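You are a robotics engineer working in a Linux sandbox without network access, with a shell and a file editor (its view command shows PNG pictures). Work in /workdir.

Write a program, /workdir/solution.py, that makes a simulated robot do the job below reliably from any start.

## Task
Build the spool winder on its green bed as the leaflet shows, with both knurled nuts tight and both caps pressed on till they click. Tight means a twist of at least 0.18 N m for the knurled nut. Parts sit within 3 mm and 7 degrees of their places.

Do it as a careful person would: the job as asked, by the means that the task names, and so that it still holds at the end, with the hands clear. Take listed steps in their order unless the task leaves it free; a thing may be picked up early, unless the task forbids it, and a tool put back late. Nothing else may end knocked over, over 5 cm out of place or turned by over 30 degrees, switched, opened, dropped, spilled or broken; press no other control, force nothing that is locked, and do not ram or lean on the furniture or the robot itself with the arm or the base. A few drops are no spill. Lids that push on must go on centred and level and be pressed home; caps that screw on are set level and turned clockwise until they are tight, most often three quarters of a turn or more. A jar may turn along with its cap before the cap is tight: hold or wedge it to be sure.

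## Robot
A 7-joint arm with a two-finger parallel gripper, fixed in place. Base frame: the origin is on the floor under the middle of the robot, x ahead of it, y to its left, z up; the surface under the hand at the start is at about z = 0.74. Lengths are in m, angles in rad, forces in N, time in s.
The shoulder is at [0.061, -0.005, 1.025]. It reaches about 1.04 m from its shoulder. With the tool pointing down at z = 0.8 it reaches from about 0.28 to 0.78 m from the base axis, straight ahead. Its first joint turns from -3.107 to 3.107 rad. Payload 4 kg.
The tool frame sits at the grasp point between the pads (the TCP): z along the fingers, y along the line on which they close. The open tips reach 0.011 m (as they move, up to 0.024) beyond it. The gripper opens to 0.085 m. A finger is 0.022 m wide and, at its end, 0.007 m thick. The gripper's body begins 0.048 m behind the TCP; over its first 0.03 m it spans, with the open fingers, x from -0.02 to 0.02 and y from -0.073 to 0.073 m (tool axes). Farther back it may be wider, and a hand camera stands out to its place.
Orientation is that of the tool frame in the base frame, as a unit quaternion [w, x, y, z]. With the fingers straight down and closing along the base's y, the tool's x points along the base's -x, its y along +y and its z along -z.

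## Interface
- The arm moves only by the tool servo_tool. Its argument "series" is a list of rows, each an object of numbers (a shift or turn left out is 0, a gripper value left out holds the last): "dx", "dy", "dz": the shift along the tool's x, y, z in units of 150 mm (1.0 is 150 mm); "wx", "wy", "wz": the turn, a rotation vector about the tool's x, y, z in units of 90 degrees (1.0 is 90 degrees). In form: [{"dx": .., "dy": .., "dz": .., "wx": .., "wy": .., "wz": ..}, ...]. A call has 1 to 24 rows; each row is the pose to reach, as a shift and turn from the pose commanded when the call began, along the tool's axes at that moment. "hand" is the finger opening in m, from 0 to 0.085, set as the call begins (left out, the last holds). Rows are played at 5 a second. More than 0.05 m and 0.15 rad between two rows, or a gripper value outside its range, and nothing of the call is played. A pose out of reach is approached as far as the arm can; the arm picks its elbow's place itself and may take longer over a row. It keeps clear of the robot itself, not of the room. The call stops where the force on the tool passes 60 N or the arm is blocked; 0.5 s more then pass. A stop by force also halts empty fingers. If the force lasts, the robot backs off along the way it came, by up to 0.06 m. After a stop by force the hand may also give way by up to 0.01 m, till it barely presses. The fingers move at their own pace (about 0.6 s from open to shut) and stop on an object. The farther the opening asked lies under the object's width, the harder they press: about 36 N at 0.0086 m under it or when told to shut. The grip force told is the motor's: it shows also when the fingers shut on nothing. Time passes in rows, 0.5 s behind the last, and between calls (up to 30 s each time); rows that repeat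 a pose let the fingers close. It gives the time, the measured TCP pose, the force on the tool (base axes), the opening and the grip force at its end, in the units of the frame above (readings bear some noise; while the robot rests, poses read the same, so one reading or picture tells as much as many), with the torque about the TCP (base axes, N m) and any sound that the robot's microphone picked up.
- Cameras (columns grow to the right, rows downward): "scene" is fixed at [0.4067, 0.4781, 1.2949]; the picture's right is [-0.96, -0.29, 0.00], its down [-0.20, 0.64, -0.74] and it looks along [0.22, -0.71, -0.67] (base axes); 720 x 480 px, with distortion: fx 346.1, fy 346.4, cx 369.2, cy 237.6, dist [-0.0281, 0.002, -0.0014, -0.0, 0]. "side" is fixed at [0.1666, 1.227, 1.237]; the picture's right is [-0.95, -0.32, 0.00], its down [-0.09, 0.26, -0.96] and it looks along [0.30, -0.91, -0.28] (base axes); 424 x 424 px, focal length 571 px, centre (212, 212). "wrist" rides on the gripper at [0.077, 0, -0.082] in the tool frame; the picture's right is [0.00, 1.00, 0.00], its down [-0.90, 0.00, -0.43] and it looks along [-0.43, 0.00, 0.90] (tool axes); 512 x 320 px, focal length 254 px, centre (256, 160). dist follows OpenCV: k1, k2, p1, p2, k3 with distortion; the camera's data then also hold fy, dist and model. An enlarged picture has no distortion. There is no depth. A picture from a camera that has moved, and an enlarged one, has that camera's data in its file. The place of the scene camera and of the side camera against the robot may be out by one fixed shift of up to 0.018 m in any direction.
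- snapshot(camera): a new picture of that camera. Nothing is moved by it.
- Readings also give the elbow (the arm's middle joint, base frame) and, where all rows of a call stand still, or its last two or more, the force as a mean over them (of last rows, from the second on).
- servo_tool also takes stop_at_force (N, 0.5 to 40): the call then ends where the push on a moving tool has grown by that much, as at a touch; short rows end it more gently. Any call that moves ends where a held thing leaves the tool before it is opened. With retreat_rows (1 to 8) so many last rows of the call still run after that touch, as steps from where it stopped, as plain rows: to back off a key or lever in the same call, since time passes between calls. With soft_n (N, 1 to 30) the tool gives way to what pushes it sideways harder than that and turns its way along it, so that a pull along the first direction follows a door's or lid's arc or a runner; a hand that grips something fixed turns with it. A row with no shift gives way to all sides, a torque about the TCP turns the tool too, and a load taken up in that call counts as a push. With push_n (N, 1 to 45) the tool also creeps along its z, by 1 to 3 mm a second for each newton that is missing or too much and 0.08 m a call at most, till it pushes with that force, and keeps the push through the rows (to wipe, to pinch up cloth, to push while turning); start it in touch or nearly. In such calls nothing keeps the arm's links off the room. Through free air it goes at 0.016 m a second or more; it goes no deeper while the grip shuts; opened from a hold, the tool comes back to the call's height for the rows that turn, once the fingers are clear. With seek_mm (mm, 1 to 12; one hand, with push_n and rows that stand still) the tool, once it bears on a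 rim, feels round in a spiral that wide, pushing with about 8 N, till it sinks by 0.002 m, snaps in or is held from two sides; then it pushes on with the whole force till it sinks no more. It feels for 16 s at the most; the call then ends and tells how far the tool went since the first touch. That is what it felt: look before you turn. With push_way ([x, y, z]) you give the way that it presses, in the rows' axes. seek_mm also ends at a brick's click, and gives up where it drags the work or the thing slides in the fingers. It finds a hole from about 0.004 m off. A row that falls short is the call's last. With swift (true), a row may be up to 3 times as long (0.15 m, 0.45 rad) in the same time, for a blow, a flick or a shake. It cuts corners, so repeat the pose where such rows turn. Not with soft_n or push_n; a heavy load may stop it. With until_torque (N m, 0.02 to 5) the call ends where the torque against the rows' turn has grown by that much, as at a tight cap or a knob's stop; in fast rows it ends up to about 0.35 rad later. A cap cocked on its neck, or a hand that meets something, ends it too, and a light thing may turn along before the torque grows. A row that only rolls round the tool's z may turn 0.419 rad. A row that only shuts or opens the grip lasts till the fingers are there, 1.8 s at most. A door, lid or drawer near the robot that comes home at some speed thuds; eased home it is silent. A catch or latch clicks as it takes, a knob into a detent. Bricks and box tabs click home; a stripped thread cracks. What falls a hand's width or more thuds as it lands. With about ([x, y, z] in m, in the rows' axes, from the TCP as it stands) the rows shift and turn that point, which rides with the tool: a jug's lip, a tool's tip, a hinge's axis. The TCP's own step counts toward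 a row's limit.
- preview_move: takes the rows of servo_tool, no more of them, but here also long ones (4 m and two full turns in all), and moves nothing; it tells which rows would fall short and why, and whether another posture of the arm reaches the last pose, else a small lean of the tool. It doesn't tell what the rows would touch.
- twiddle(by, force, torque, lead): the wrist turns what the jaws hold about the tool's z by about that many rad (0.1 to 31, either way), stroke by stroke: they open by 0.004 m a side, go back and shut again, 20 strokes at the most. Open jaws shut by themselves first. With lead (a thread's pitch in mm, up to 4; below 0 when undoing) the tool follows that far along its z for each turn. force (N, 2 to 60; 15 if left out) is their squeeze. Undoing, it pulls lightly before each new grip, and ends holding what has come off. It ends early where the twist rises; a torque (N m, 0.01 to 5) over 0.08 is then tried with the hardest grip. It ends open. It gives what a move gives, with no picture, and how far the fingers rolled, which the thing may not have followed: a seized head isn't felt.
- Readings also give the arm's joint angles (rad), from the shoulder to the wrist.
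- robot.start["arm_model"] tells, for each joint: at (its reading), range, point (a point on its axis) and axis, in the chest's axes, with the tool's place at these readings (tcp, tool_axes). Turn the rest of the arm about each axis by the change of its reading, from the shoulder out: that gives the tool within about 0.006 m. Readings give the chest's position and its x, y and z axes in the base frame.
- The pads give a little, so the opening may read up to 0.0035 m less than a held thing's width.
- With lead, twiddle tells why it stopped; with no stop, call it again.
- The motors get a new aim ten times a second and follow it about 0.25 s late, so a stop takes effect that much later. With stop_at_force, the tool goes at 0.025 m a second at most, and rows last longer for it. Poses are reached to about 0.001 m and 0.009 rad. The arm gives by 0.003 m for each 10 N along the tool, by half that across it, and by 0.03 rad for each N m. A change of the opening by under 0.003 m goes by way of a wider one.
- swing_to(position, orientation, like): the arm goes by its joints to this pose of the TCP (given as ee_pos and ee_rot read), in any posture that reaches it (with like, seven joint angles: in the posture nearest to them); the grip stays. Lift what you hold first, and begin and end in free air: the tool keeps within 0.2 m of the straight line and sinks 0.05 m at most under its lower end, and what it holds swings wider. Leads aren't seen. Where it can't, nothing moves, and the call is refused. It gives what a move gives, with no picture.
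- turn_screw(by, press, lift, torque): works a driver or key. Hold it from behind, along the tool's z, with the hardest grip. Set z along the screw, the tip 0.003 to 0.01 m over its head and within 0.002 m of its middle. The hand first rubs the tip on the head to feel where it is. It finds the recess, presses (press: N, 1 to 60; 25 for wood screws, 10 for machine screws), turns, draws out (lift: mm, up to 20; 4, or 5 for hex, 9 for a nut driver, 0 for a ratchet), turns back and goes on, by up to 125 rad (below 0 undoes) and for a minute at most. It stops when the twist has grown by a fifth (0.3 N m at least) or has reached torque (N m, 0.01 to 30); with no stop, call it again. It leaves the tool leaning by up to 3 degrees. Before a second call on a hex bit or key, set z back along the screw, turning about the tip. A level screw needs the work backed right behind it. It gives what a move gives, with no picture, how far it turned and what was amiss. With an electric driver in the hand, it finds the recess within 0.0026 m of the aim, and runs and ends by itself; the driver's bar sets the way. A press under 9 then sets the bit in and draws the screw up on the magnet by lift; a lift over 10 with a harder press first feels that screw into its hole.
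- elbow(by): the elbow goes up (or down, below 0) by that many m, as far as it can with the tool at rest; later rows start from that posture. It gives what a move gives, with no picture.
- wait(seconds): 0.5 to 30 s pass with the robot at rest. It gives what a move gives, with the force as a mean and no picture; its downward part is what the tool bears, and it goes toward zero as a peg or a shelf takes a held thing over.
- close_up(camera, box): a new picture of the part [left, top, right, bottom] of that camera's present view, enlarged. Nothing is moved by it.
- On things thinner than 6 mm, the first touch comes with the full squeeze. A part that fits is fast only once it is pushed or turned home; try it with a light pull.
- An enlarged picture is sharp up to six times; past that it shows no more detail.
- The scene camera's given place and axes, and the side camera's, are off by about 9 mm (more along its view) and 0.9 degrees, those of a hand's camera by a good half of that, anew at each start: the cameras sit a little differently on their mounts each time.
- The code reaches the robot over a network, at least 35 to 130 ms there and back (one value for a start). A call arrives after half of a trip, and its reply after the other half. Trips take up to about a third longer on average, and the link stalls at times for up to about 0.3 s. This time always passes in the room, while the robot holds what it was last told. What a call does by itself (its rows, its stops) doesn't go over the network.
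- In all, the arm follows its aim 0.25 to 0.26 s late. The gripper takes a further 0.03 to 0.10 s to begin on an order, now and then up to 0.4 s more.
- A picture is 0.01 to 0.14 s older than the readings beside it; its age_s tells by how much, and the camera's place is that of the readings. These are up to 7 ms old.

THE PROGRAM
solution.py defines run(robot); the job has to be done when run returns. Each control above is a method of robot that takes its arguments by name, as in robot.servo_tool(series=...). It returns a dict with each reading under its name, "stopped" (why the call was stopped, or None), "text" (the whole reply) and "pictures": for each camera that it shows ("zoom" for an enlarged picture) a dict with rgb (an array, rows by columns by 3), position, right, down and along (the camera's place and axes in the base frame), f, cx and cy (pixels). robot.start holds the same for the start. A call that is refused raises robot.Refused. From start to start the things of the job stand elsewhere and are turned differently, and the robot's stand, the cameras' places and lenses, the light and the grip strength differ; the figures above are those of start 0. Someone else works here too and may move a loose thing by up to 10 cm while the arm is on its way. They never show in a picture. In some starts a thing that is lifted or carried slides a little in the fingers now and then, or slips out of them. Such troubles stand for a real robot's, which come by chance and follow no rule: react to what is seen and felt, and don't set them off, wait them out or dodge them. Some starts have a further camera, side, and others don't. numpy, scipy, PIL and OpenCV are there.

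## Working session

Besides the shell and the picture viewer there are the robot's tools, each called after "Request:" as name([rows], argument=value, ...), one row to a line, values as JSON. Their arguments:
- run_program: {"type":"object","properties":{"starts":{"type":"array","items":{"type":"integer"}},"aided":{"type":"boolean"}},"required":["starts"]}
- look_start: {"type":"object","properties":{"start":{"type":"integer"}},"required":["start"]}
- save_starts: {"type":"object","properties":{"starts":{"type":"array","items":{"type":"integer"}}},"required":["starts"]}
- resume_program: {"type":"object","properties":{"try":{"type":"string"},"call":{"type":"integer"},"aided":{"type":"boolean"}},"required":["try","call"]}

Start 0 reads:
clock: 0.0
ee_pos: [0.52, -0.0901, 1.065]
ee_rot: [0.0, 0.0, 1.0, 0.0]
ft_force: [-1.1, 0.4, -0.6]
moment: [0.01, -0.01, 0.01]
grip_width: 0.085
grip_force: 0.1
joint angles: [0.161, 0.407, 0.559, 1.333, -0.211, 1.463, -2.758]
elbow: [0.2258, 0.0186, 1.4107]
chest position: [0.0002, 0.0001, 1.0249]
chest axes: [[1.0, 0.0004, 0.0], [-0.0004, 1.0, 0.0], [0.0, 0.0, 1.0]]
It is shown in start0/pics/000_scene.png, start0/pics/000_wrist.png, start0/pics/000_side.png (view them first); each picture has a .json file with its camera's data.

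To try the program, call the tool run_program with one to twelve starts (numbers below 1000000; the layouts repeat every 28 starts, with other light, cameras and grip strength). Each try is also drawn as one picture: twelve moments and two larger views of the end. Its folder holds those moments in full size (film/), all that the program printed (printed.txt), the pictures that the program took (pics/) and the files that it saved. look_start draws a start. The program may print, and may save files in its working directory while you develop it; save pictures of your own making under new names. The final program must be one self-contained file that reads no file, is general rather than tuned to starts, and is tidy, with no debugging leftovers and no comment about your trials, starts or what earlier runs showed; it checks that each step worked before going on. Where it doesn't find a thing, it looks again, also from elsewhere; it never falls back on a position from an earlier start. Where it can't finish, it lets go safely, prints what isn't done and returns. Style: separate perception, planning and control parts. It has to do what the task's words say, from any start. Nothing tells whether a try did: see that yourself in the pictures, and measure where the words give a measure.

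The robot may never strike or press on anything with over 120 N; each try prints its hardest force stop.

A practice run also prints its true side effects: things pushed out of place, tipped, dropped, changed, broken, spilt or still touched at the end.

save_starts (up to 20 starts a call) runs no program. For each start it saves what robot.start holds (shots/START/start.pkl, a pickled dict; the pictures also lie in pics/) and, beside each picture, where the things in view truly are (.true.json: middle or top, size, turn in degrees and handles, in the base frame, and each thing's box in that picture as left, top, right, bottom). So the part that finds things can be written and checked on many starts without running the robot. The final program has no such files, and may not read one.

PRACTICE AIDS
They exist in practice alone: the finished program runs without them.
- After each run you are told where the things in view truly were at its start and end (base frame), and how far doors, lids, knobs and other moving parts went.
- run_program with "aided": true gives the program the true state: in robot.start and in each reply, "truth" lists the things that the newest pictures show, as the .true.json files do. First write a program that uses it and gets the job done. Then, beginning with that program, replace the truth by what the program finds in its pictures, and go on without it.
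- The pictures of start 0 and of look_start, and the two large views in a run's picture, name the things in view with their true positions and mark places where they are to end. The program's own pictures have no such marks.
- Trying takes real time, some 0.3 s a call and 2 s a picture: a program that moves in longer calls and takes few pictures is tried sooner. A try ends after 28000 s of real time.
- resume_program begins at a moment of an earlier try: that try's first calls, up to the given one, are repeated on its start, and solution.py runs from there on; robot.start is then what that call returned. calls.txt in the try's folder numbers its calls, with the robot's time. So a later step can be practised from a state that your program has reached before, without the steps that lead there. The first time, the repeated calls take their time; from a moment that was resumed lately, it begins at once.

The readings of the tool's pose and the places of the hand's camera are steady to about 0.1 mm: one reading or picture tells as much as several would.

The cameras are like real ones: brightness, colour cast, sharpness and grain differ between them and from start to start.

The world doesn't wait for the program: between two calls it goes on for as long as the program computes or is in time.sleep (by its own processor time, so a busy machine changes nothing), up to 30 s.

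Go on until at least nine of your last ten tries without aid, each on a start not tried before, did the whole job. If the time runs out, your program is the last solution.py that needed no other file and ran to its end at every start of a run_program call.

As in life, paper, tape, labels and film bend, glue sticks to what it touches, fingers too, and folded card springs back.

```bash
cd /workdir; ls -laR . | head -50; for f in start0/pics/*.json; do echo $f; cat $f; echo; done; nproc; free -g; python3 -c "import cv2, scipy, numpy; print(cv2.__version__, scipy.__version__, numpy.__version__)"
```

```text
.:
total 16
drwxr-xr-x  4 agent agent 4096 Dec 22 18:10 .
drwxr-xr-x 22 root  root  4096 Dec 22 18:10 ..
drwxr-xr-x  2 agent agent 4096 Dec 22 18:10 pics
drwxr-xr-x  3 agent agent 4096 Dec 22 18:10 start0

./pics:
total 8
drwxr-xr-x 2 agent agent 4096 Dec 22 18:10 .
drwxr-xr-x 4 agent agent 4096 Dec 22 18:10 ..

./start0:
total 12
drwxr-xr-x 3 agent agent 4096 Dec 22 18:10 .
drwxr-xr-x 4 agent agent 4096 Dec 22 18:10 ..
drwxr-xr-x 2 agent agent 4096 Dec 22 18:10 pics

./start0/pics:
total 920
drwxr-xr-x 2 agent agent   4096 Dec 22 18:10 .
drwxr-xr-x 3 agent agent   4096 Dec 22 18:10 ..
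-rw-r--r-- 1 agent agent    275 Jan  1  1970 000_scene.json
-rw-r--r-- 1 agent agent 437041 Jan  1  1970 000_scene.png
-rw-r--r-- 1 agent agent    196 Jan  1  1970 000_side.json
-rw-r--r-- 1 agent agent 238426 Jan  1  1970 000_side.png
-rw-r--r-- 1 agent agent    194 Jan  1  1970 000_wrist.json
-rw-r--r-- 1 agent agent 241079 Jan  1  1970 000_wrist.png
start0/pics/000_scene.json
{"position": [0.4067, 0.4781, 1.2949], "right": [-0.9565, -0.2918, 0.0], "down": [-0.1955, 0.6407, -0.7425], "along": [0.2167, -0.7102, -0.6699], "f": 346.1, "cx": 369.2, "cy": 237.6, "fy": 346.4, "dist": [-0.0281, 0.002, -0.0014, -0.0, 0], "model": "radial", "age_s": 0.082}
start0/pics/000_side.json
{"position": [0.1666, 1.227, 1.237], "right": [-0.9485, -0.3167, 0.0], "down": [-0.088, 0.2634, -0.9607], "along": [0.3043, -0.9112, -0.2777], "f": 571.0, "cx": 212.0, "cy": 212.0, "age_s": 0.063}
start0/pics/000_wrist.json
{"position": [0.4432, -0.0897, 1.1466], "right": [-0.0014, 1.0, 0.0004], "down": [0.9024, 0.001, 0.4308], "along": [0.4308, 0.0009, -0.9025], "f": 254.1, "cx": 256.0, "cy": 160.0, "age_s": 0.05}
2
               total        used        free      shared  buff/cache   available
Mem:               3           0           3           0           0           3
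Swap:              0           0           0
4.12.0 1.16.1 2.3.5
```

View /workdir/start0/pics/000_scene.png

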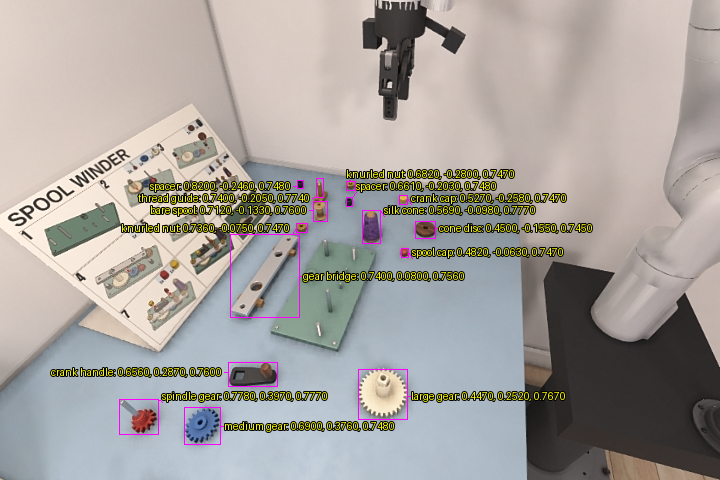

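View /workdir/start0/pics/000_wrist.png

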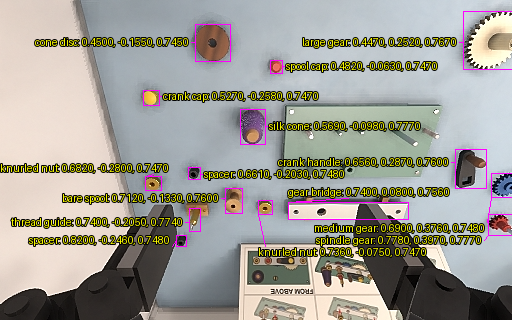

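View /workdir/start0/pics/000_side.png

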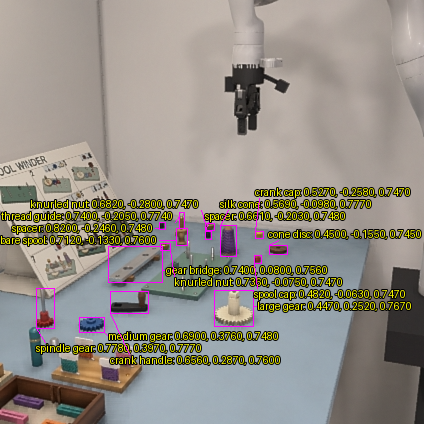

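Request:
save_starts(starts=[0,1,2,3,4,5,6,7,8,9,10,11,12,13,14,15,16,17,18,19])

```text
shots/0: start.pkl, pics/000_scene.true.json, pics/000_wrist.true.json, pics/000_side.true.json
shots/1: start.pkl, pics/000_scene.true.json, pics/000_wrist.true.json, pics/000_side.true.json
shots/2: start.pkl, pics/000_scene.true.json, pics/000_wrist.true.json, pics/000_side.true.json
shots/3: start.pkl, pics/000_scene.true.json, pics/000_wrist.true.json, pics/000_side.true.json
shots/4: start.pkl, pics/000_scene.true.json, pics/000_wrist.true.json, pics/000_side.true.json
shots/5: start.pkl, pics/000_scene.true.json, pics/000_wrist.true.json, pics/000_side.true.json
shots/6: start.pkl, pics/000_scene.true.json, pics/000_wrist.true.json, pics/000_side.true.json
shots/7: start.pkl, pics/000_scene.true.json, pics/000_wrist.true.json, pics/000_side.true.json
shots/8: start.pkl, pics/000_scene.true.json, pics/000_wrist.true.json, pics/000_side.true.json
shots/9: start.pkl, pics/000_scene.true.json, pics/000_wrist.true.json, pics/000_side.true.json
shots/10: start.pkl, pics/000_scene.true.json, pics/000_wrist.true.json, pics/000_side.true.json
shots/11: start.pkl, pics/000_scene.true.json, pics/000_wrist.true.json, pics/000_side.true.json
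shots/12: start.pkl, pics/000_scene.true.json, pics/000_wrist.true.json, pics/000_side.true.json
shots/13: start.pkl, pics/000_scene.true.json, pics/000_wrist.true.json, pics/000_side.true.json
shots/14: start.pkl, pics/000_scene.true.json, pics/000_wrist.true.json, pics/000_side.true.json
shots/15: start.pkl, pics/000_scene.true.json, pics/000_wrist.true.json, pics/000_side.true.json
shots/16: start.pkl, pics/000_scene.true.json, pics/000_wrist.true.json, pics/000_side.true.json
shots/17: start.pkl, pics/000_scene.true.json, pics/000_wrist.true.json, pics/000_side.true.json
shots/18: start.pkl, pics/000_scene.true.json, pics/000_wrist.true.json, pics/000_side.true.json
shots/19: start.pkl, pics/000_scene.true.json, pics/000_wrist.true.json, pics/000_side.true.json
```

```bash
cd /workdir; ls -R shots | head -40; cat shots/0/pics/*scene.true.json; python3 -c "
import pickle
d=pickle.load(open('shots/0/start.pkl','rb'))
for k,v in d.items():
    if k!='pictures': print(k,':',v)
for k,v in d['pictures'].items(): print(k,{a:(b if a!='rgb' else b.shape) for a,b in v.items()})
"
```

```text
shots:
0
1
10
11
12
13
14
15
16
17
18
19
2
3
4
5
6
7
8
9

shots/0:
pics
start.pkl

shots/0/pics:
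000_scene.json
000_scene.png
000_scene.true.json
000_side.json
000_side.png
000_side.true.json
000_wrist.json
000_wrist.png
000_wrist.true.json

shots/1:
pics
start.pkl
{"time_s": 0.0, "things": [{"name": "large gear", "centre": [0.447, 0.252, 0.767], "size": [0.076, 0.076, 0.054], "yaw": 79.0, "tilt": 0, "foot_top_z": [0.74, 0.794], "box": [358, 369, 407, 419]}, {"name": "medium gear", "centre": [0.69, 0.376, 0.748], "size": [0.047, 0.047, 0.015], "yaw": 100.0, "tilt": 0, "foot_top_z": [0.74, 0.755], "box": [184, 407, 220, 444]}, {"name": "spindle gear", "centre": [0.778, 0.397, 0.777], "size": [0.033, 0.033, 0.074], "yaw": -119.0, "tilt": 0, "foot_top_z": [0.74, 0.814], "box": [119, 399, 158, 434]}, {"name": "gear bridge", "centre": [0.74, 0.08, 0.756], "size": [0.222, 0.034, 0.008], "yaw": -90.0, "tilt": 0, "foot_top_z": [0.752, 0.76], "box": [230, 234, 299, 317]}, {"name": "spacer", "centre": [0.82, -0.246, 0.748], "size": [0.017, 0.016, 0.016], "yaw": -139.0, "tilt": 0, "foot_top_z": [0.74, 0.756], "box": [297, 180, 303, 188]}, {"name": "spacer", "centre": [0.661, -0.203, 0.748], "size": [0.017, 0.016, 0.016], "yaw": -145.0, "tilt": 0, "foot_top_z": [0.74, 0.756], "box": [346, 197, 352, 206]}, {"name": "crank handle", "centre": [0.656, 0.287, 0.76], "size": [0.072, 0.027, 0.04], "yaw": -164.0, "tilt": 0, "foot_top_z": [0.74, 0.78], "box": [228, 362, 277, 386]}, {"name": "bare spool", "centre": [0.712, -0.133, 0.76], "size": [0.03, 0.029, 0.04], "yaw": 40.0, "tilt": 0, "foot_top_z": [0.74, 0.78], "box": [313, 201, 327, 221]}, {"name": "thread guide", "centre": [0.74, -0.205, 0.774], "size": [0.013, 0.017, 0.065], "yaw": -90.0, "tilt": 0, "foot_top_z": [0.742, 0.807], "box": [316, 178, 323, 197]}, {"name": "cone disc", "centre": [0.45, -0.155, 0.745], "size": [0.048,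 0.046, 0.01], "yaw": 163.0, "tilt": 0, "foot_top_z": [0.74, 0.75], "box": [415, 221, 435, 238]}, {"name": "silk cone", "centre": [0.569, -0.098, 0.777], "size": [0.042, 0.042, 0.074], "yaw": -95.0, "tilt": 0, "foot_top_z": [0.74, 0.814], "box": [362, 210, 380, 243]}, {"name": "knurled nut", "centre": [0.736, -0.075, 0.747], "size": [0.026, 0.025, 0.014], "yaw": -165.0, "tilt": 0, "foot_top_z": [0.74, 0.754], "box": [296, 223, 307, 232]}, {"name": "knurled nut", "centre": [0.682, -0.28, 0.747], "size": [0.026, 0.025, 0.014], "yaw": 139.0, "tilt": 0, "foot_top_z": [0.74, 0.754], "box": [346, 181, 355, 190]}, {"name": "crank cap", "centre": [0.527, -0.258, 0.747], "size": [0.021, 0.021, 0.015], "yaw": 165.0, "tilt": 0, "foot_top_z": [0.74, 0.755], "box": [399, 195, 407, 204]}, {"name": "spool cap", "centre": [0.482, -0.063, 0.747], "size": [0.017, 0.017, 0.015], "yaw": -40.0, "tilt": 0, "foot_top_z": [0.74, 0.755], "box": [401, 248, 408, 257]}]}stopped : None
text : clock: 0.0
ee_pos: [0.52, -0.0901, 1.065]
ee_rot: [0.0, 0.0, 1.0, 0.0]
ft_force: [-1.1, 0.4, -0.6]
moment: [0.01, -0.01, 0.01]
grip_width: 0.085
grip_force: 0.1
joint angles: [0.161, 0.407, 0.559, 1.333, -0.211, 1.463, -2.758]
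elbow: [0.2258, 0.0186, 1.4107]
chest position: [0.0002, 0.0001, 1.0249]
chest axes: [[1.0, 0.0004, 0.0], [-0.0004, 1.0, 0.0], [0.0, 0.0, 1.0]]
clock : 0.0
ee_pos : [0.52, -0.0901, 1.065]
ee_rot : [0.0, 0.0, 1.0, 0.0]
ft_force : [-1.1, 0.4, -0.6]
moment : [0.01, -0.01, 0.01]
grip_width : 0.085
grip_force : 0.1
joint angles : [0.161, 0.407, 0.559, 1.333, -0.211, 1.463, -2.758]
elbow : [0.2258, 0.0186, 1.4107]
chest position : [0.0002, 0.0001, 1.0249]
chest axes : [[1.0, 0.0004, 0.0], [-0.0004, 1.0, 0.0], [0.0, 0.0, 1.0]]
arm_model : {'at': [0.15987, 0.40596, 0.55798, 1.33256, -0.21188, 1.46206, -2.7571], 'range': [[-3.05433, 3.05433], [-2.19911, 2.19911], [-3.05433, 3.05433], [0.03491, 2.53073], [-3.05433, 3.05433], [-2.04204, 2.04204], [-3.05433, 3.05433]], 'point': [[0.06, 0.0, -0.1284], [0.0609, -0.0053, 0.0], [0.1439, 0.0016, 0.1933], [0.2281, 0.0207, 0.3852], [0.4224, -0.0512, 0.3612], [0.5201, -0.0905, 0.3497], [0.5201, -0.0903, 0.1823]], 'axis': [[0.0, 0.0, 1.0], [-0.1591, 0.9873, 0.0], [-0.3899, -0.0628, -0.9187], [0.3453, 0.9149, -0.2091], [-0.9216, 0.3726, 0.1087], [0.3748, 0.9271, 0.0], [0.0002, -0.0001, 1.0]], 'slides': [False, False, False, False, False, False, False], 'tcp': [0.5201, -0.0903, 0.0402], 'tool_axes': [[-1.0, -0.0003, 0.0002], [-0.0003, 1.0, 0.0001], [-0.0002, 0.0001, -1.0]]}
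scene {'position': array([0.4067, 0.4781, 1.2949]), 'right': array([-0.9565, -0.2918,  0.    ]), 'down': array([-0.1955,  0.6407, -0.7425]), 'along': array([ 0.2167, -0.7102, -0.6699]), 'f': 346.1, 'cx': 369.2, 'cy': 237.6, 'fy': 346.4, 'dist': array([-0.0281,  0.002 , -0.0014, -0.    ,  0.    ]), 'model': 'radial', 'age_s': 0.082, 'rgb': (480, 720, 3)}
wrist {'position': array([ 0.4432, -0.0897,  1.1466]), 'right': array([-1.4e-03,  1.0e+00,  4.0e-04]), 'down': array([0.9024, 0.001 , 0.4308]), 'along': array([ 4.308e-01,  9.000e-04, -9.025e-01]), 'f': 254.1, 'cx': 256.0, 'cy': 160.0, 'age_s': 0.05, 'rgb': (320, 512, 3)}
side {'position': array([0.1666, 1.227 , 1.237 ]), 'right': array([-0.9485, -0.3167,  0.    ]), 'down': array([-0.088 ,  0.2634, -0.9607]), 'along': array([ 0.3043, -0.9112, -0.2777]), 'f': 571.0, 'cx': 212.0, 'cy': 212.0, 'age_s': 0.063, 'rgb': (424, 424, 3)}
```

Request:
save_starts(starts=[20,21,22,23,24,25,26,27])

```text
shots/20: start.pkl, pics/000_scene.true.json, pics/000_wrist.true.json, pics/000_side.true.json
shots/21: start.pkl, pics/000_scene.true.json, pics/000_wrist.true.json, pics/000_side.true.json
shots/22: start.pkl, pics/000_scene.true.json, pics/000_wrist.true.json, pics/000_side.true.json
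shots/23: start.pkl, pics/000_scene.true.json, pics/000_wrist.true.json, pics/000_side.true.json
shots/24: start.pkl, pics/000_scene.true.json, pics/000_wrist.true.json, pics/000_side.true.json
shots/25: start.pkl, pics/000_scene.true.json, pics/000_wrist.true.json, pics/000_side.true.json
shots/26: start.pkl, pics/000_scene.true.json, pics/000_wrist.true.json, pics/000_side.true.json
shots/27: start.pkl, pics/000_scene.true.json, pics/000_wrist.true.json, pics/000_side.true.json
```

```bash
cd /workdir; mkdir -p dev; cat > dev/mont.py <<'EOF'
import cv2, numpy as np, sys
def mont(files, out, cols=3, scale=1.0, labels=None):
    ims=[cv2.imread(f) if isinstance(f,str) else f for f in files]
    ims=[cv2.resize(i,None,fx=scale,fy=scale,interpolation=cv2.INTER_AREA if scale<1 else cv2.INTER_CUBIC) for i in ims]
    h=max(i.shape[0] for i in ims); w=max(i.shape[1] for i in ims)
    rows=(len(ims)+cols-1)//cols
    M=np.zeros((rows*h,cols*w,3),np.uint8)
    for k,i in enumerate(ims):
        r,c=divmod(k,cols); M[r*h:r*h+i.shape[0],c*w:c*w+i.shape[1]]=i
        if labels: cv2.putText(M,str(labels[k]),(c*w+4,r*h+16),0,0.5,(0,0,255),1,cv2.LINE_AA)
    cv2.imwrite(out,M)
if __name__=='__main__':
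    out=sys.argv[1]; cols=int(sys.argv[2]); sc=float(sys.argv[3]); fs=sys.argv[4:]
    mont(fs,out,cols,sc,[f.split('/')[-1][:-4] if 'shots' not in f else f.split('/')[1] for f in fs])
EOF
python3 dev/mont.py pics/m1.png 3 0.9 $(for i in 1 2 3 4 5 6 7 8 9; do echo shots/$i/pics/000_scene.png; done)
python3 dev/mont.py pics/m2.png 3 1 $(for i in 1 2 3 4 5 6 7 8 9; do echo shots/$i/pics/000_wrist.png; done)
```

```text
(no output)
```

View /workdir/pics/m1.png

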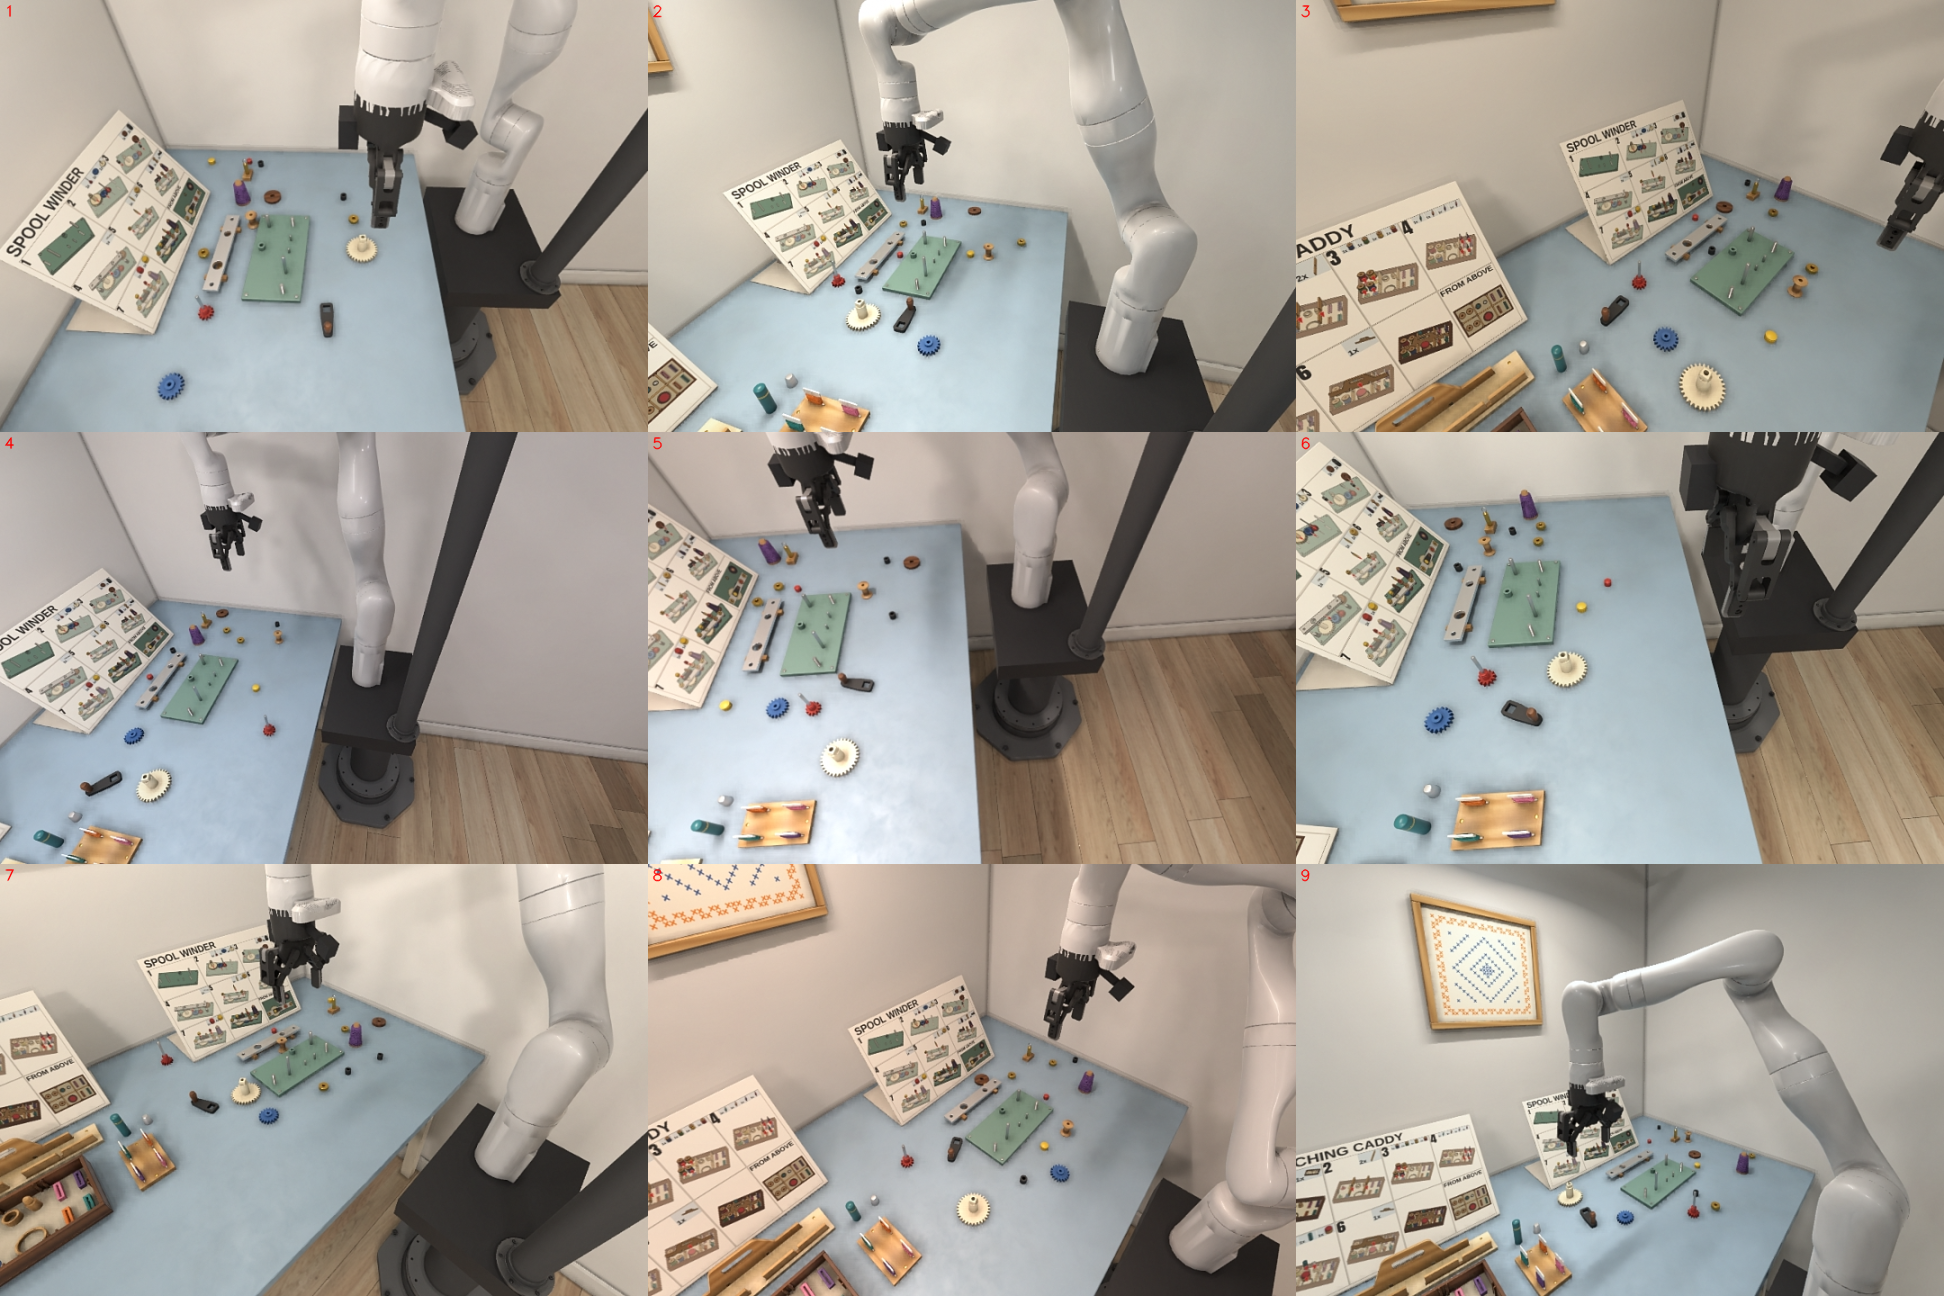

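View /workdir/pics/m2.png

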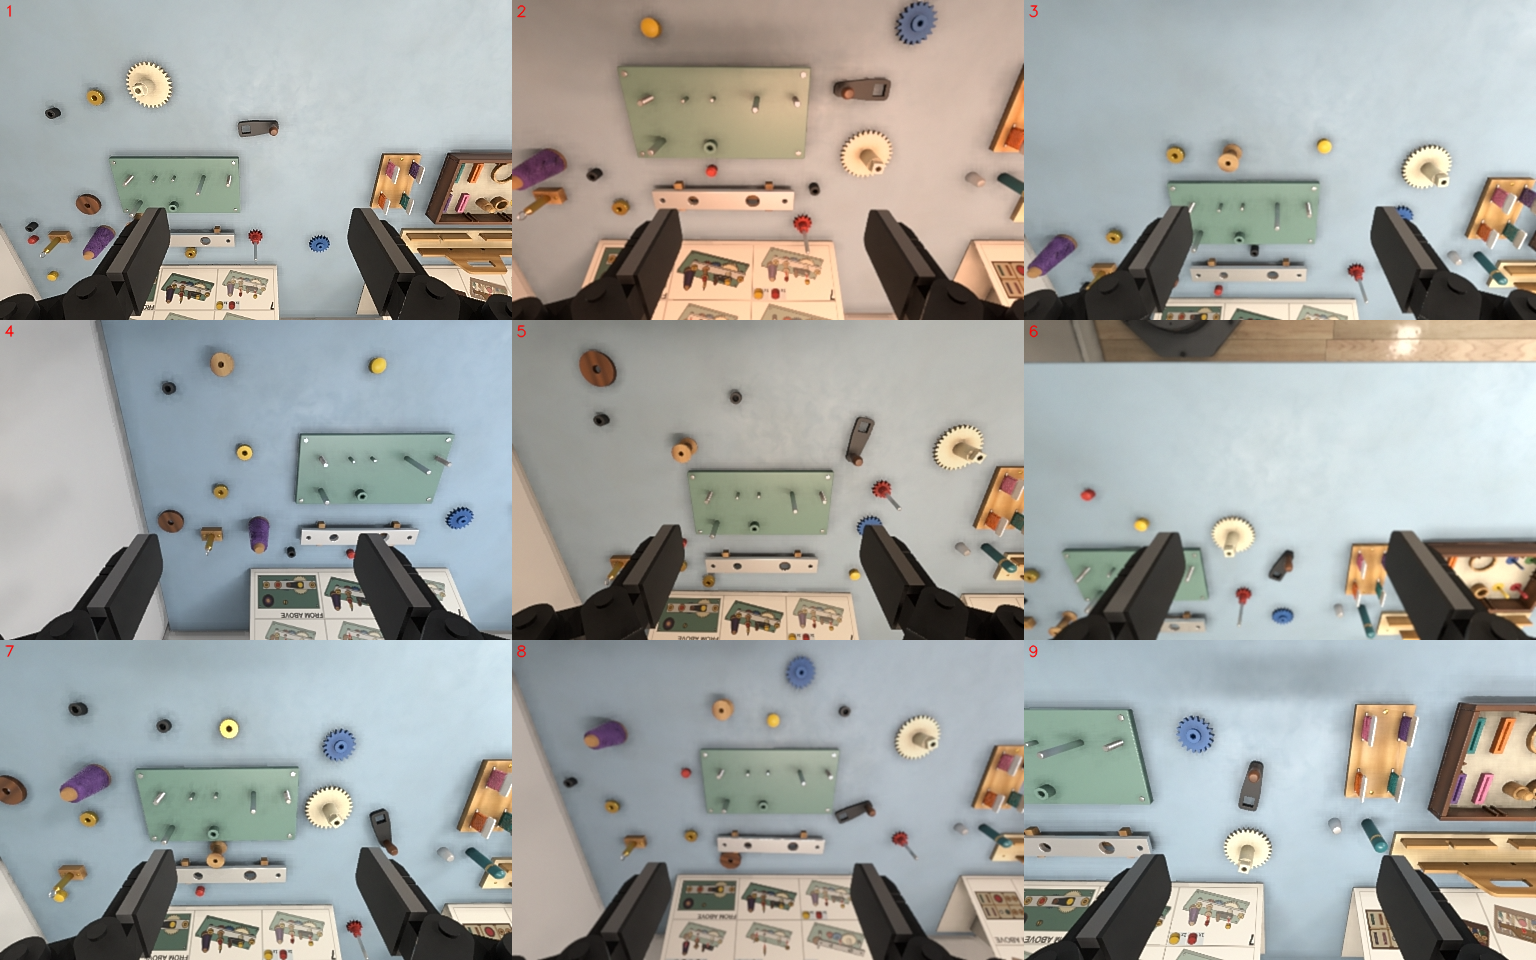

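```bash
cd /workdir; cat > dev/tab.py <<'EOF'
import json,glob,pickle,numpy as np
from collections import defaultdict
R=defaultdict(list)
for s in range(28):
    th={}
    for f in glob.glob(f'shots/{s}/pics/*.true.json'):
        for t in json.load(open(f))['things']:
            th[(t['name'],tuple(t['centre']))]=t
    d=pickle.load(open(f'shots/{s}/start.pkl','rb'))
    b=[t for t in th.values() if t['name']=='gear bridge']
    print(s,len(th),d['ee_pos'],d['ee_rot'],list(d['pictures']),b[0]['centre'] if b else None,b[0]['yaw'] if b else None, d['chest position'], d['pictures']['wrist']['f'], d['pictures']['wrist'].get('dist'))
    for t in th.values(): R[t['name']].append(t['centre']+[t['yaw']]+t['size']+t['foot_top_z']+[np.hypot(*t['centre'][:2])])
for k,v in R.items():
    v=np.array(v); print(k,len(v)); print('  ',v.min(0).round(3)); print('  ',v.max(0).round(3))
EOF
python3 dev/tab.py
```

```text
0 15 [0.52, -0.0901, 1.065] [0.0, 0.0, 1.0, 0.0] ['scene', 'wrist', 'side'] [0.74, 0.08, 0.756] -90.0 [0.0002, 0.0001, 1.0249] 254.1 None
1 15 [0.358, 0.2883, 1.108] [0.0, 0.0, 1.0, 0.001] ['scene', 'wrist', 'side'] [0.69, 0.13, 0.756] -90.0 [-0.0001, -0.0002, 1.0248] 254.1 None
2 16 [0.5345, -0.0974, 1.0145] [0.0, 0.0, 1.0, 0.0] ['scene', 'wrist', 'side'] [0.69, -0.17, 0.756] -90.0 [0.0002, 0.0001, 1.0248] 254.1 None
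3 15 [0.4061, 0.1388, 1.024] [0.001, 0.0, 1.0, 0.0] ['scene', 'wrist', 'side'] [0.74, 0.08, 0.756] -90.0 [-0.0, 0.0, 1.0249] 254.1 None
4 15 [0.4551, -0.0655, 1.0783] [0.0, 0.0, 1.0, 0.0] ['scene', 'wrist', 'side'] [0.69, 0.13, 0.756] -90.0 [0.0001, -0.0001, 1.0249] 254.1 None
5 15 [0.4494, 0.0966, 1.061] [0.0, 0.0, 1.0, 0.0] ['scene', 'wrist', 'side'] [0.74, 0.08, 0.756] -90.0 [-0.0, -0.0003, 1.0248] 254.1 None
6 16 [0.2957, 0.3524, 1.0386] [0.0, 0.0, 1.0, 0.0] ['scene', 'wrist', 'side'] [0.74, 0.08, 0.756] -90.0 [0.0001, -0.0001, 1.0247] 254.1 None
7 16 [0.4955, 0.1451, 1.0327] [0.0, 0.0, 1.0, 0.0] ['scene', 'wrist', 'side'] [0.74, 0.08, 0.756] -90.0 [0.0001, -0.0001, 1.0249] 254.1 None
8 15 [0.4591, -0.0252, 1.1168] [0.001, 0.0, 1.0, 0.0] ['scene', 'wrist', 'side'] [0.692, -0.017, 0.756] -91.0 [0.0, 0.0, 1.0249] 254.1 None
9 16 [0.5249, 0.1396, 1.0086] [0.0, 0.0, 1.0, 0.0] ['scene', 'wrist', 'side'] [0.69, -0.17, 0.756] -90.0 [0.0, -0.0, 1.0248] 254.1 None
10 15 [0.4242, -0.0644, 1.1137] [0.0, 0.0, 1.0, 0.0] ['scene', 'wrist', 'side'] [0.691, 0.033, 0.756] -87.0 [-0.0001, -0.0001, 1.025] 254.1 None
11 15 [0.4208, 0.2035, 1.1036] [0.0, 0.0, 1.0, 0.0] ['scene', 'wrist', 'side'] [0.69, 0.133, 0.756] -93.0 [-0.0001, 0.0001, 1.0248] 254.1 None
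12 15 [0.2721, -0.3708, 1.0184] [0.0, 0.0, 1.0, 0.0] ['scene', 'wrist', 'side'] [0.69, -0.17, 0.756] -90.0 [0.0001, -0.0001, 1.0248] 254.1 None
13 15 [0.4073, 0.2136, 1.0958] [0.0, 0.0, 1.0, 0.0] ['scene', 'wrist', 'side'] [0.74, 0.08, 0.756] -90.0 [0.0001, 0.0001, 1.0247] 254.1 None
14 15 [0.3722, 0.2706, 1.0926] [0.0, 0.0, 1.0, 0.0] ['scene', 'wrist', 'side'] [0.74, 0.13, 0.756] -90.0 [0.0001, 0.0, 1.0248] 254.1 None
15 15 [0.4595, -0.0168, 1.0482] [0.0, 0.0, 1.0, 0.0] ['scene', 'wrist', 'side'] [0.79, 0.13, 0.756] -90.0 [-0.0, -0.0001, 1.0248] 254.1 None
16 16 [0.3139, 0.3361, 1.0782] [0.0, 0.0, 1.0, 0.0] ['scene', 'wrist', 'side'] [0.74, 0.08, 0.756] -90.0 [0.0, 0.0002, 1.0248] 254.1 None
17 16 [0.4898, -0.2361, 1.0106] [0.0, 0.0, 1.0, 0.0] ['scene', 'wrist', 'side'] [0.69, -0.17, 0.756] -90.0 [0.0, 0.0001, 1.0249] 254.1 None
18 15 [0.4746, 0.0037, 1.0856] [0.001, 0.0, 1.0, 0.0] ['scene', 'wrist', 'side'] [0.74, 0.08, 0.756] -90.0 [0.0, 0.0001, 1.0245] 254.1 None
19 15 [0.4534, -0.194, 1.0688] [0.0, 0.0, 1.0, 0.0] ['scene', 'wrist', 'side'] [0.69, 0.13, 0.756] -90.0 [0.0, -0.0001, 1.0247] 254.1 None
20 16 [0.3511, 0.2967, 1.1062] [0.0, 0.0, 1.0, 0.0] ['scene', 'wrist', 'side'] [0.74, 0.03, 0.756] -90.0 [-0.0, 0.0, 1.0247] 254.1 None
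21 15 [0.409, -0.2099, 1.1174] [0.0, 0.0, 1.0, 0.0] ['scene', 'wrist', 'side'] [0.74, 0.13, 0.756] -90.0 [-0.0001, -0.0001, 1.0247] 254.1 None
22 15 [0.4585, 0.0647, 1.0319] [0.0, 0.0, 1.0, 0.0] ['scene', 'wrist', 'side'] [0.69, 0.13, 0.756] -90.0 [-0.0001, 0.0, 1.0247] 254.1 None
23 15 [0.4229, -0.1797, 1.1008] [0.0, 0.0, 1.0, 0.0] ['scene', 'wrist', 'side'] [0.69, 0.03, 0.756] -90.0 [-0.0001, 0.0001, 1.0248] 254.1 None
24 15 [0.477, -0.2605, 1.0212] [0.0, 0.0, 1.0, 0.0] ['scene', 'wrist', 'side'] [0.692, -0.024, 0.756] -85.0 [-0.0001, 0.0001, 1.0247] 254.1 None
25 15 [0.4389, 0.137, 1.1032] [0.0, 0.0, 1.0, 0.0] ['scene', 'wrist', 'side'] [0.74, 0.03, 0.756] -90.0 [-0.0002, -0.0, 1.0246] 254.1 None
26 15 [0.3794, -0.2476, 1.1173] [0.0, 0.0, 1.0, 0.0] ['scene', 'wrist', 'side'] [0.74, 0.03, 0.756] -90.0 [0.0001, -0.0003, 1.0248] 254.1 None
27 15 [0.4424, -0.1253, 1.0419] [0.0, 0.0, 1.0, 0.0] ['scene', 'wrist', 'side'] [0.74, 0.13, 0.756] -90.0 [-0.0001, -0.0, 1.0248] 254.1 None
large gear 28
   [ 3.40e-01 -2.20e-02  7.67e-01 -1.69e+02  7.60e-02  7.60e-02  5.40e-02
  7.40e-01  7.94e-01  3.71e-01]
   [7.06e-01 4.29e-01 7.67e-01 1.65e+02 7.60e-02 7.60e-02 5.40e-02 7.40e-01
 7.94e-01 7.38e-01]
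medium gear 28
   [ 3.67e-01 -1.66e-01  7.48e-01 -1.53e+02  4.70e-02  4.70e-02  1.50e-02
  7.40e-01  7.55e-01  3.68e-01]
   [7.48e-01 4.38e-01 7.48e-01 1.59e+02 4.70e-02 4.70e-02 1.50e-02 7.40e-01
 7.55e-01 8.36e-01]
spindle gear 28
   [ 3.02e-01 -1.14e-01  7.77e-01 -1.77e+02  3.30e-02  3.30e-02  7.40e-02
  7.40e-01  8.14e-01  3.86e-01]
   [8.96e-01 4.61e-01 7.77e-01 1.80e+02 3.30e-02 3.30e-02 7.40e-02 7.40e-01
 8.14e-01 9.60e-01]
gear bridge 28
   [ 6.90e-01 -1.70e-01  7.56e-01 -9.30e+01  2.22e-01  3.40e-02  8.00e-03
  7.52e-01  7.60e-01  6.91e-01]
   [ 7.90e-01  1.33e-01  7.56e-01 -8.50e+01  2.22e-01  3.40e-02  8.00e-03
  7.52e-01  7.60e-01  8.01e-01]
spacer 56
   [ 3.71e-01 -5.02e-01  7.48e-01 -1.51e+02  1.70e-02  1.60e-02  1.60e-02
  7.40e-01  7.56e-01  4.00e-01]
   [9.07e-01 1.50e-01 7.48e-01 1.76e+02 1.70e-02 1.60e-02 1.60e-02 7.40e-01
 7.56e-01 9.60e-01]
crank handle 28
   [ 3.97e-01 -3.80e-02  7.60e-01 -1.64e+02  7.20e-02  2.70e-02  4.00e-02
  7.40e-01  7.80e-01  3.99e-01]
   [8.07e-01 4.50e-01 7.60e-01 1.75e+02 7.20e-02 2.70e-02 4.00e-02 7.40e-01
 7.80e-01 8.93e-01]
bare spool 28
   [ 3.36e-01 -5.30e-01  7.60e-01 -1.63e+02  3.00e-02  2.90e-02  4.00e-02
  7.40e-01  7.80e-01  3.79e-01]
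   [8.30e-01 7.00e-02 7.60e-01 1.56e+02 3.00e-02 2.90e-02 4.00e-02 7.40e-01
 7.80e-01 8.67e-01]
thread guide 28
   [ 6.90e-01 -4.55e-01  7.74e-01 -9.00e+01  1.30e-02  1.70e-02  6.50e-02
  7.42e-01  8.07e-01  7.07e-01]
   [ 7.90e-01 -1.55e-01  7.74e-01 -9.00e+01  1.30e-02  1.70e-02  6.50e-02
  7.42e-01  8.07e-01  8.27e-01]
cone disc 28
   [ 3.28e-01 -4.99e-01  7.45e-01 -1.76e+02  4.80e-02  4.60e-02  1.00e-02
  7.40e-01  7.50e-01  4.10e-01]
   [ 8.51e-01 -3.90e-02  7.45e-01  1.63e+02  4.80e-02  4.60e-02  1.00e-02
  7.40e-01  7.50e-01  8.83e-01]
silk cone 28
   [ 3.79e-01 -4.39e-01  7.77e-01 -1.71e+02  4.20e-02  4.20e-02  7.40e-02
  7.40e-01  8.14e-01  3.81e-01]
   [8.77e-01 1.59e-01 7.77e-01 1.80e+02 4.20e-02 4.20e-02 7.40e-02 7.40e-01
 8.14e-01 8.97e-01]
knurled nut 56
   [ 3.12e-01 -5.38e-01  7.47e-01 -1.71e+02  2.60e-02  2.50e-02  1.40e-02
  7.40e-01  7.54e-01  3.72e-01]
   [8.17e-01 2.47e-01 7.47e-01 1.75e+02 2.60e-02 2.50e-02 1.40e-02 7.40e-01
 7.54e-01 8.68e-01]
crank cap 28
   [ 3.88e-01 -3.57e-01  7.47e-01 -1.72e+02  2.10e-02  2.10e-02  1.50e-02
  7.40e-01  7.55e-01  4.04e-01]
   [8.62e-01 2.73e-01 7.47e-01 1.77e+02 2.10e-02 2.10e-02 1.50e-02 7.40e-01
 7.55e-01 8.86e-01]
spool cap 28
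   [ 3.67e-01 -4.63e-01  7.47e-01 -1.57e+02  1.70e-02  1.70e-02  1.50e-02
  7.40e-01  7.55e-01  3.86e-01]
   [8.04e-01 1.38e-01 7.47e-01 1.72e+02 1.70e-02 1.70e-02 1.50e-02 7.40e-01
 7.55e-01 8.42e-01]
spool winder leaflet 2
   [  0.869  -0.192   0.873 -91.      0.42    0.193   0.265   0.74    1.005
   0.875]
   [  0.882  -0.105   0.873 -90.      0.42    0.193   0.265   0.74    1.005
   0.903]
floss card 5
   [ 5.09e-01  2.47e-01  7.63e-01 -9.00e+01  8.00e-03  3.40e-02  4.60e-02
  7.40e-01  7.86e-01  5.66e-01]
   [ 5.59e-01  4.97e-01  7.63e-01 -9.00e+01  8.00e-03  3.40e-02  4.60e-02
  7.40e-01  7.86e-01  7.48e-01]
```

```bash
cd /workdir; cat > dev/lib0.py <<'EOF'
import numpy as np, cv2, pickle
from scipy.spatial.transform import Rotation as Rot
def qmat(q): return Rot.from_quat([q[1],q[2],q[3],q[0]]).as_matrix()
def matq(R):
    q=Rot.from_matrix(R).as_quat(); return [float(q[3]),float(q[0]),float(q[1]),float(q[2])]
R0=np.diag([-1.,1,-1])
def down(yaw=0,pitch=0):
    return Rot.from_euler('z',yaw,degrees=True).as_matrix()@Rot.from_euler('y',-pitch,degrees=True).as_matrix()@R0
class Arm:
    def __init__(s,robot):
        s.r=robot; s.last=robot.start; s.p=np.array(s.last['ee_pos']); s.R=qmat(s.last['ee_rot'])
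    def row(s,p,R):
        d=s.R.T@(p-s.p)/0.15; w=Rot.from_matrix(s.R.T@R).as_rotvec()/(np.pi/2)
        return dict(zip(['dx','dy','dz','wx','wy','wz'],map(float,[*d,*w])))
    def move(s,p,R=None,step=0.04,astep=0.14,hold=1,**kw):
        p=np.array(p,float); R=s.R if R is None else R
        rv=Rot.from_matrix(s.R.T@R).as_rotvec()
        n=max(1,int(np.ceil(max(np.linalg.norm(p-s.p)/step,np.linalg.norm(rv)/astep))))
        P=[(s.p+(p-s.p)*k/n,s.R@Rot.from_rotvec(rv*k/n).as_matrix()) for k in range(1,n+1)]+[(p,R)]*hold
        while P:
            c,P=P[:24],P[24:]
            s.last=s.r.servo_tool(series=[s.row(*x) for x in c],**kw)
            if s.last['stopped']:
                print('STOP',s.last['stopped']); s.p=np.array(s.last['ee_pos']); s.R=qmat(s.last['ee_rot']); break
            s.p,s.R=c[-1]
        return s.last
EOF
cat dev/lib0.py > solution.py; cat >> solution.py <<'EOF'
def run(robot):
    a=Arm(robot)
    r=a.move([0.66,0.06,1.02],down(0,25))
    print(r['text']); print(r.keys(), r.get('pictures',{}).keys())
    r=robot.snapshot(camera='wrist'); print(r['text']); 
    for box in ([100,60,260,160],[250,60,410,160],[100,140,260,240],[250,140,410,240],[160,0,350,120]):
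        r=robot.close_up(camera='wrist',box=box); print(r['text']); print({k:(v if k!='rgb' else v.shape) for k,v in r['pictures']['zoom'].items()})
    r=robot.close_up(camera='wrist',box=[0,0,512,320]); print({k:(v if k!='rgb' else v.shape) for k,v in r['pictures']['zoom'].items()})
    r=robot.close_up(camera='wrist',box=[200,100,240,140]); print({k:(v if k!='rgb' else v.shape) for k,v in r['pictures']['zoom'].items()})
    r=robot.close_up(camera='scene',box=[0,100,280,360]); print({k:(v if k!='rgb' else v.shape) for k,v in r['pictures']['zoom'].items()})
EOF
```

```text
(no output)
```

Request:
run_program(starts=[0])

```text
start 0: the program ran to its end; ended at 2 s after 10 calls; force stops 0; side effects: none; picture: runs/003_start0/film.png
truly, at the start (base frame, m): large gear middle [0.447, 0.252, 0.767], turned 79.0 degrees; medium gear middle [0.69, 0.376, 0.748], turned 100.0 degrees; spindle gear middle [0.778, 0.397, 0.777], turned -119.0 degrees; gear bridge middle [0.74, 0.08, 0.756], turned -90.0 degrees; spacer middle [0.82, -0.246, 0.748], turned -139.0 degrees; spacer middle [0.661, -0.203, 0.748], turned -145.0 degrees; crank handle middle [0.656, 0.287, 0.76], turned -164.0 degrees; bare spool middle [0.712, -0.133, 0.76], turned 40.0 degrees; thread guide middle [0.74, -0.205, 0.774], turned -90.0 degrees; cone disc middle [0.45, -0.155, 0.745], turned 163.0 degrees; silk cone middle [0.569, -0.098, 0.777], turned -95.0 degrees; knurled nut middle [0.736, -0.075, 0.747], turned -165.0 degrees; knurled nut middle [0.682, -0.28, 0.747], turned 139.0 degrees; crank cap middle [0.527, -0.258, 0.747], turned 165.0 degrees; spool cap middle [0.482, -0.063, 0.747], turned -40.0 degrees
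truly, at the end (base frame, m): large gear middle [0.447, 0.252, 0.767], turned 79.0 degrees; medium gear middle [0.69, 0.376, 0.748], turned 100.0 degrees; spindle gear middle [0.778, 0.397, 0.777], turned -119.0 degrees; gear bridge middle [0.74, 0.08, 0.756], turned -90.0 degrees; spacer middle [0.82, -0.246, 0.748], turned -139.0 degrees; spacer middle [0.661, -0.203, 0.748], turned -145.0 degrees; crank handle middle [0.656, 0.287, 0.76], turned -164.0 degrees; bare spool middle [0.712, -0.133, 0.76], turned 40.0 degrees; thread guide middle [0.74, -0.205, 0.774], turned -90.0 degrees; cone disc middle [0.45, -0.155, 0.745], turned 163.0 degrees; silk cone middle [0.569, -0.098, 0.777], turned -95.0 degrees; knurled nut middle [0.736, -0.075, 0.747], turned -165.0 degrees; knurled nut middle [0.682, -0.28, 0.747], turned 139.0 degrees; crank cap middle [0.527, -0.258, 0.747], turned 165.0 degrees; spool cap middle [0.482, -0.063, 0.747], turned -40.0 degrees; spool winder leaflet middle [0.931, 0.085, 0.873], turned -90.0 degrees
, 'ee_pos', 'ee_rot', 'ft_force', 'moment', 'grip_width', 'grip_force', 'joint angles', 'elbow', "joints allow a turn about the tool's z of", 'chest position', 'chest axes', 'pictures']) dict_keys([])
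taken
3.20 times; it has an f, cx and cy of its own
{'position': array([0.5556, 0.0607, 1.0618]), 'right': array([-0.0015,  1.    ,  0.0021]), 'down': array([ 6.353e-01, -7.000e-04,  7.723e-01]), 'along': array([ 0.7723,  0.0026, -0.6353]), 'f': 813.0, 'cx': 499.2, 'cy': 320.0, 'age_s': 0.032, 'rgb': (320, 512, 3)}
3.20 times; it has an f, cx and cy of its own
{'position': array([0.5556, 0.0607, 1.0618]), 'right': array([-0.0015,  1.    ,  0.0022]), 'down': array([ 6.353e-01, -7.000e-04,  7.723e-01]), 'along': array([ 0.7723,  0.0026, -0.6353]), 'f': 813.0, 'cx': 19.2, 'cy': 320.0, 'age_s': 0.049, 'rgb': (320, 512, 3)}
3.20 times; it has an f, cx and cy of its own
{'position': array([0.5556, 0.0606, 1.0618]), 'right': array([-0.0015,  1.    ,  0.0022]), 'down': array([ 0.6353, -0.0008,  0.7723]), 'along': array([ 0.7723,  0.0026, -0.6353]), 'f': 813.0, 'cx': 499.2, 'cy': 64.0, 'age_s': 0.042, 'rgb': (320, 512, 3)}
3.20 times; it has an f, cx and cy of its own
{'position': array([0.5556, 0.0606, 1.0618]), 'right': array([-0.0015,  1.    ,  0.0022]), 'down': array([ 0.6352, -0.0008,  0.7724]), 'along': array([ 0.7724,  0.0026, -0.6352]), 'f': 813.0, 'cx': 19.2, 'cy': 64.0, 'age_s': 0.048, 'rgb': (320, 512, 3)}
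2.67 times; it has an f, cx and cy of its own
{'position': array([0.5556, 0.0606, 1.0618]), 'right': array([-0.0015,  1.    ,  0.0023]), 'down': array([ 0.6352, -0.0008,  0.7724]), 'along': array([ 0.7724,  0.0026, -0.6352]), 'f': 677.5, 'cx': 258.7, 'cy': 426.7, 'age_s': 0.021, 'rgb': (320, 512, 3)}
{'position': array([0.5556, 0.0606, 1.0618]), 'right': array([-0.0014,  1.    ,  0.0023]), 'down': array([ 0.6351, -0.0008,  0.7724]), 'along': array([ 0.7724,  0.0026, -0.6351]), 'f': 254.1, 'cx': 256.0, 'cy': 160.0, 'age_s': 0.038, 'rgb': (320, 512, 3)}
{'position': array([0.5556, 0.0606, 1.0618]), 'right': array([-0.0014,  1.    ,  0.0023]), 'down': array([ 0.6351, -0.0009,  0.7725]), 'along': array([ 0.7725,  0.0026, -0.6351]), 'f': 2032.5, 'cx': 544.0, 'cy': 480.0, 'age_s': 0.021, 'rgb': (320, 512, 3)}
{'position': array([0.4067, 0.4781, 1.2949]), 'right': array([-0.9565, -0.2918,  0.    ]), 'down': array([-0.1955,  0.6407, -0.7425]), 'along': array([ 0.2167, -0.7102, -0.6699]), 'f': 620.0, 'cx': 699.4, 'cy': 253.6, 'age_s': 0.103, 'rgb': (482, 720, 3)}
```

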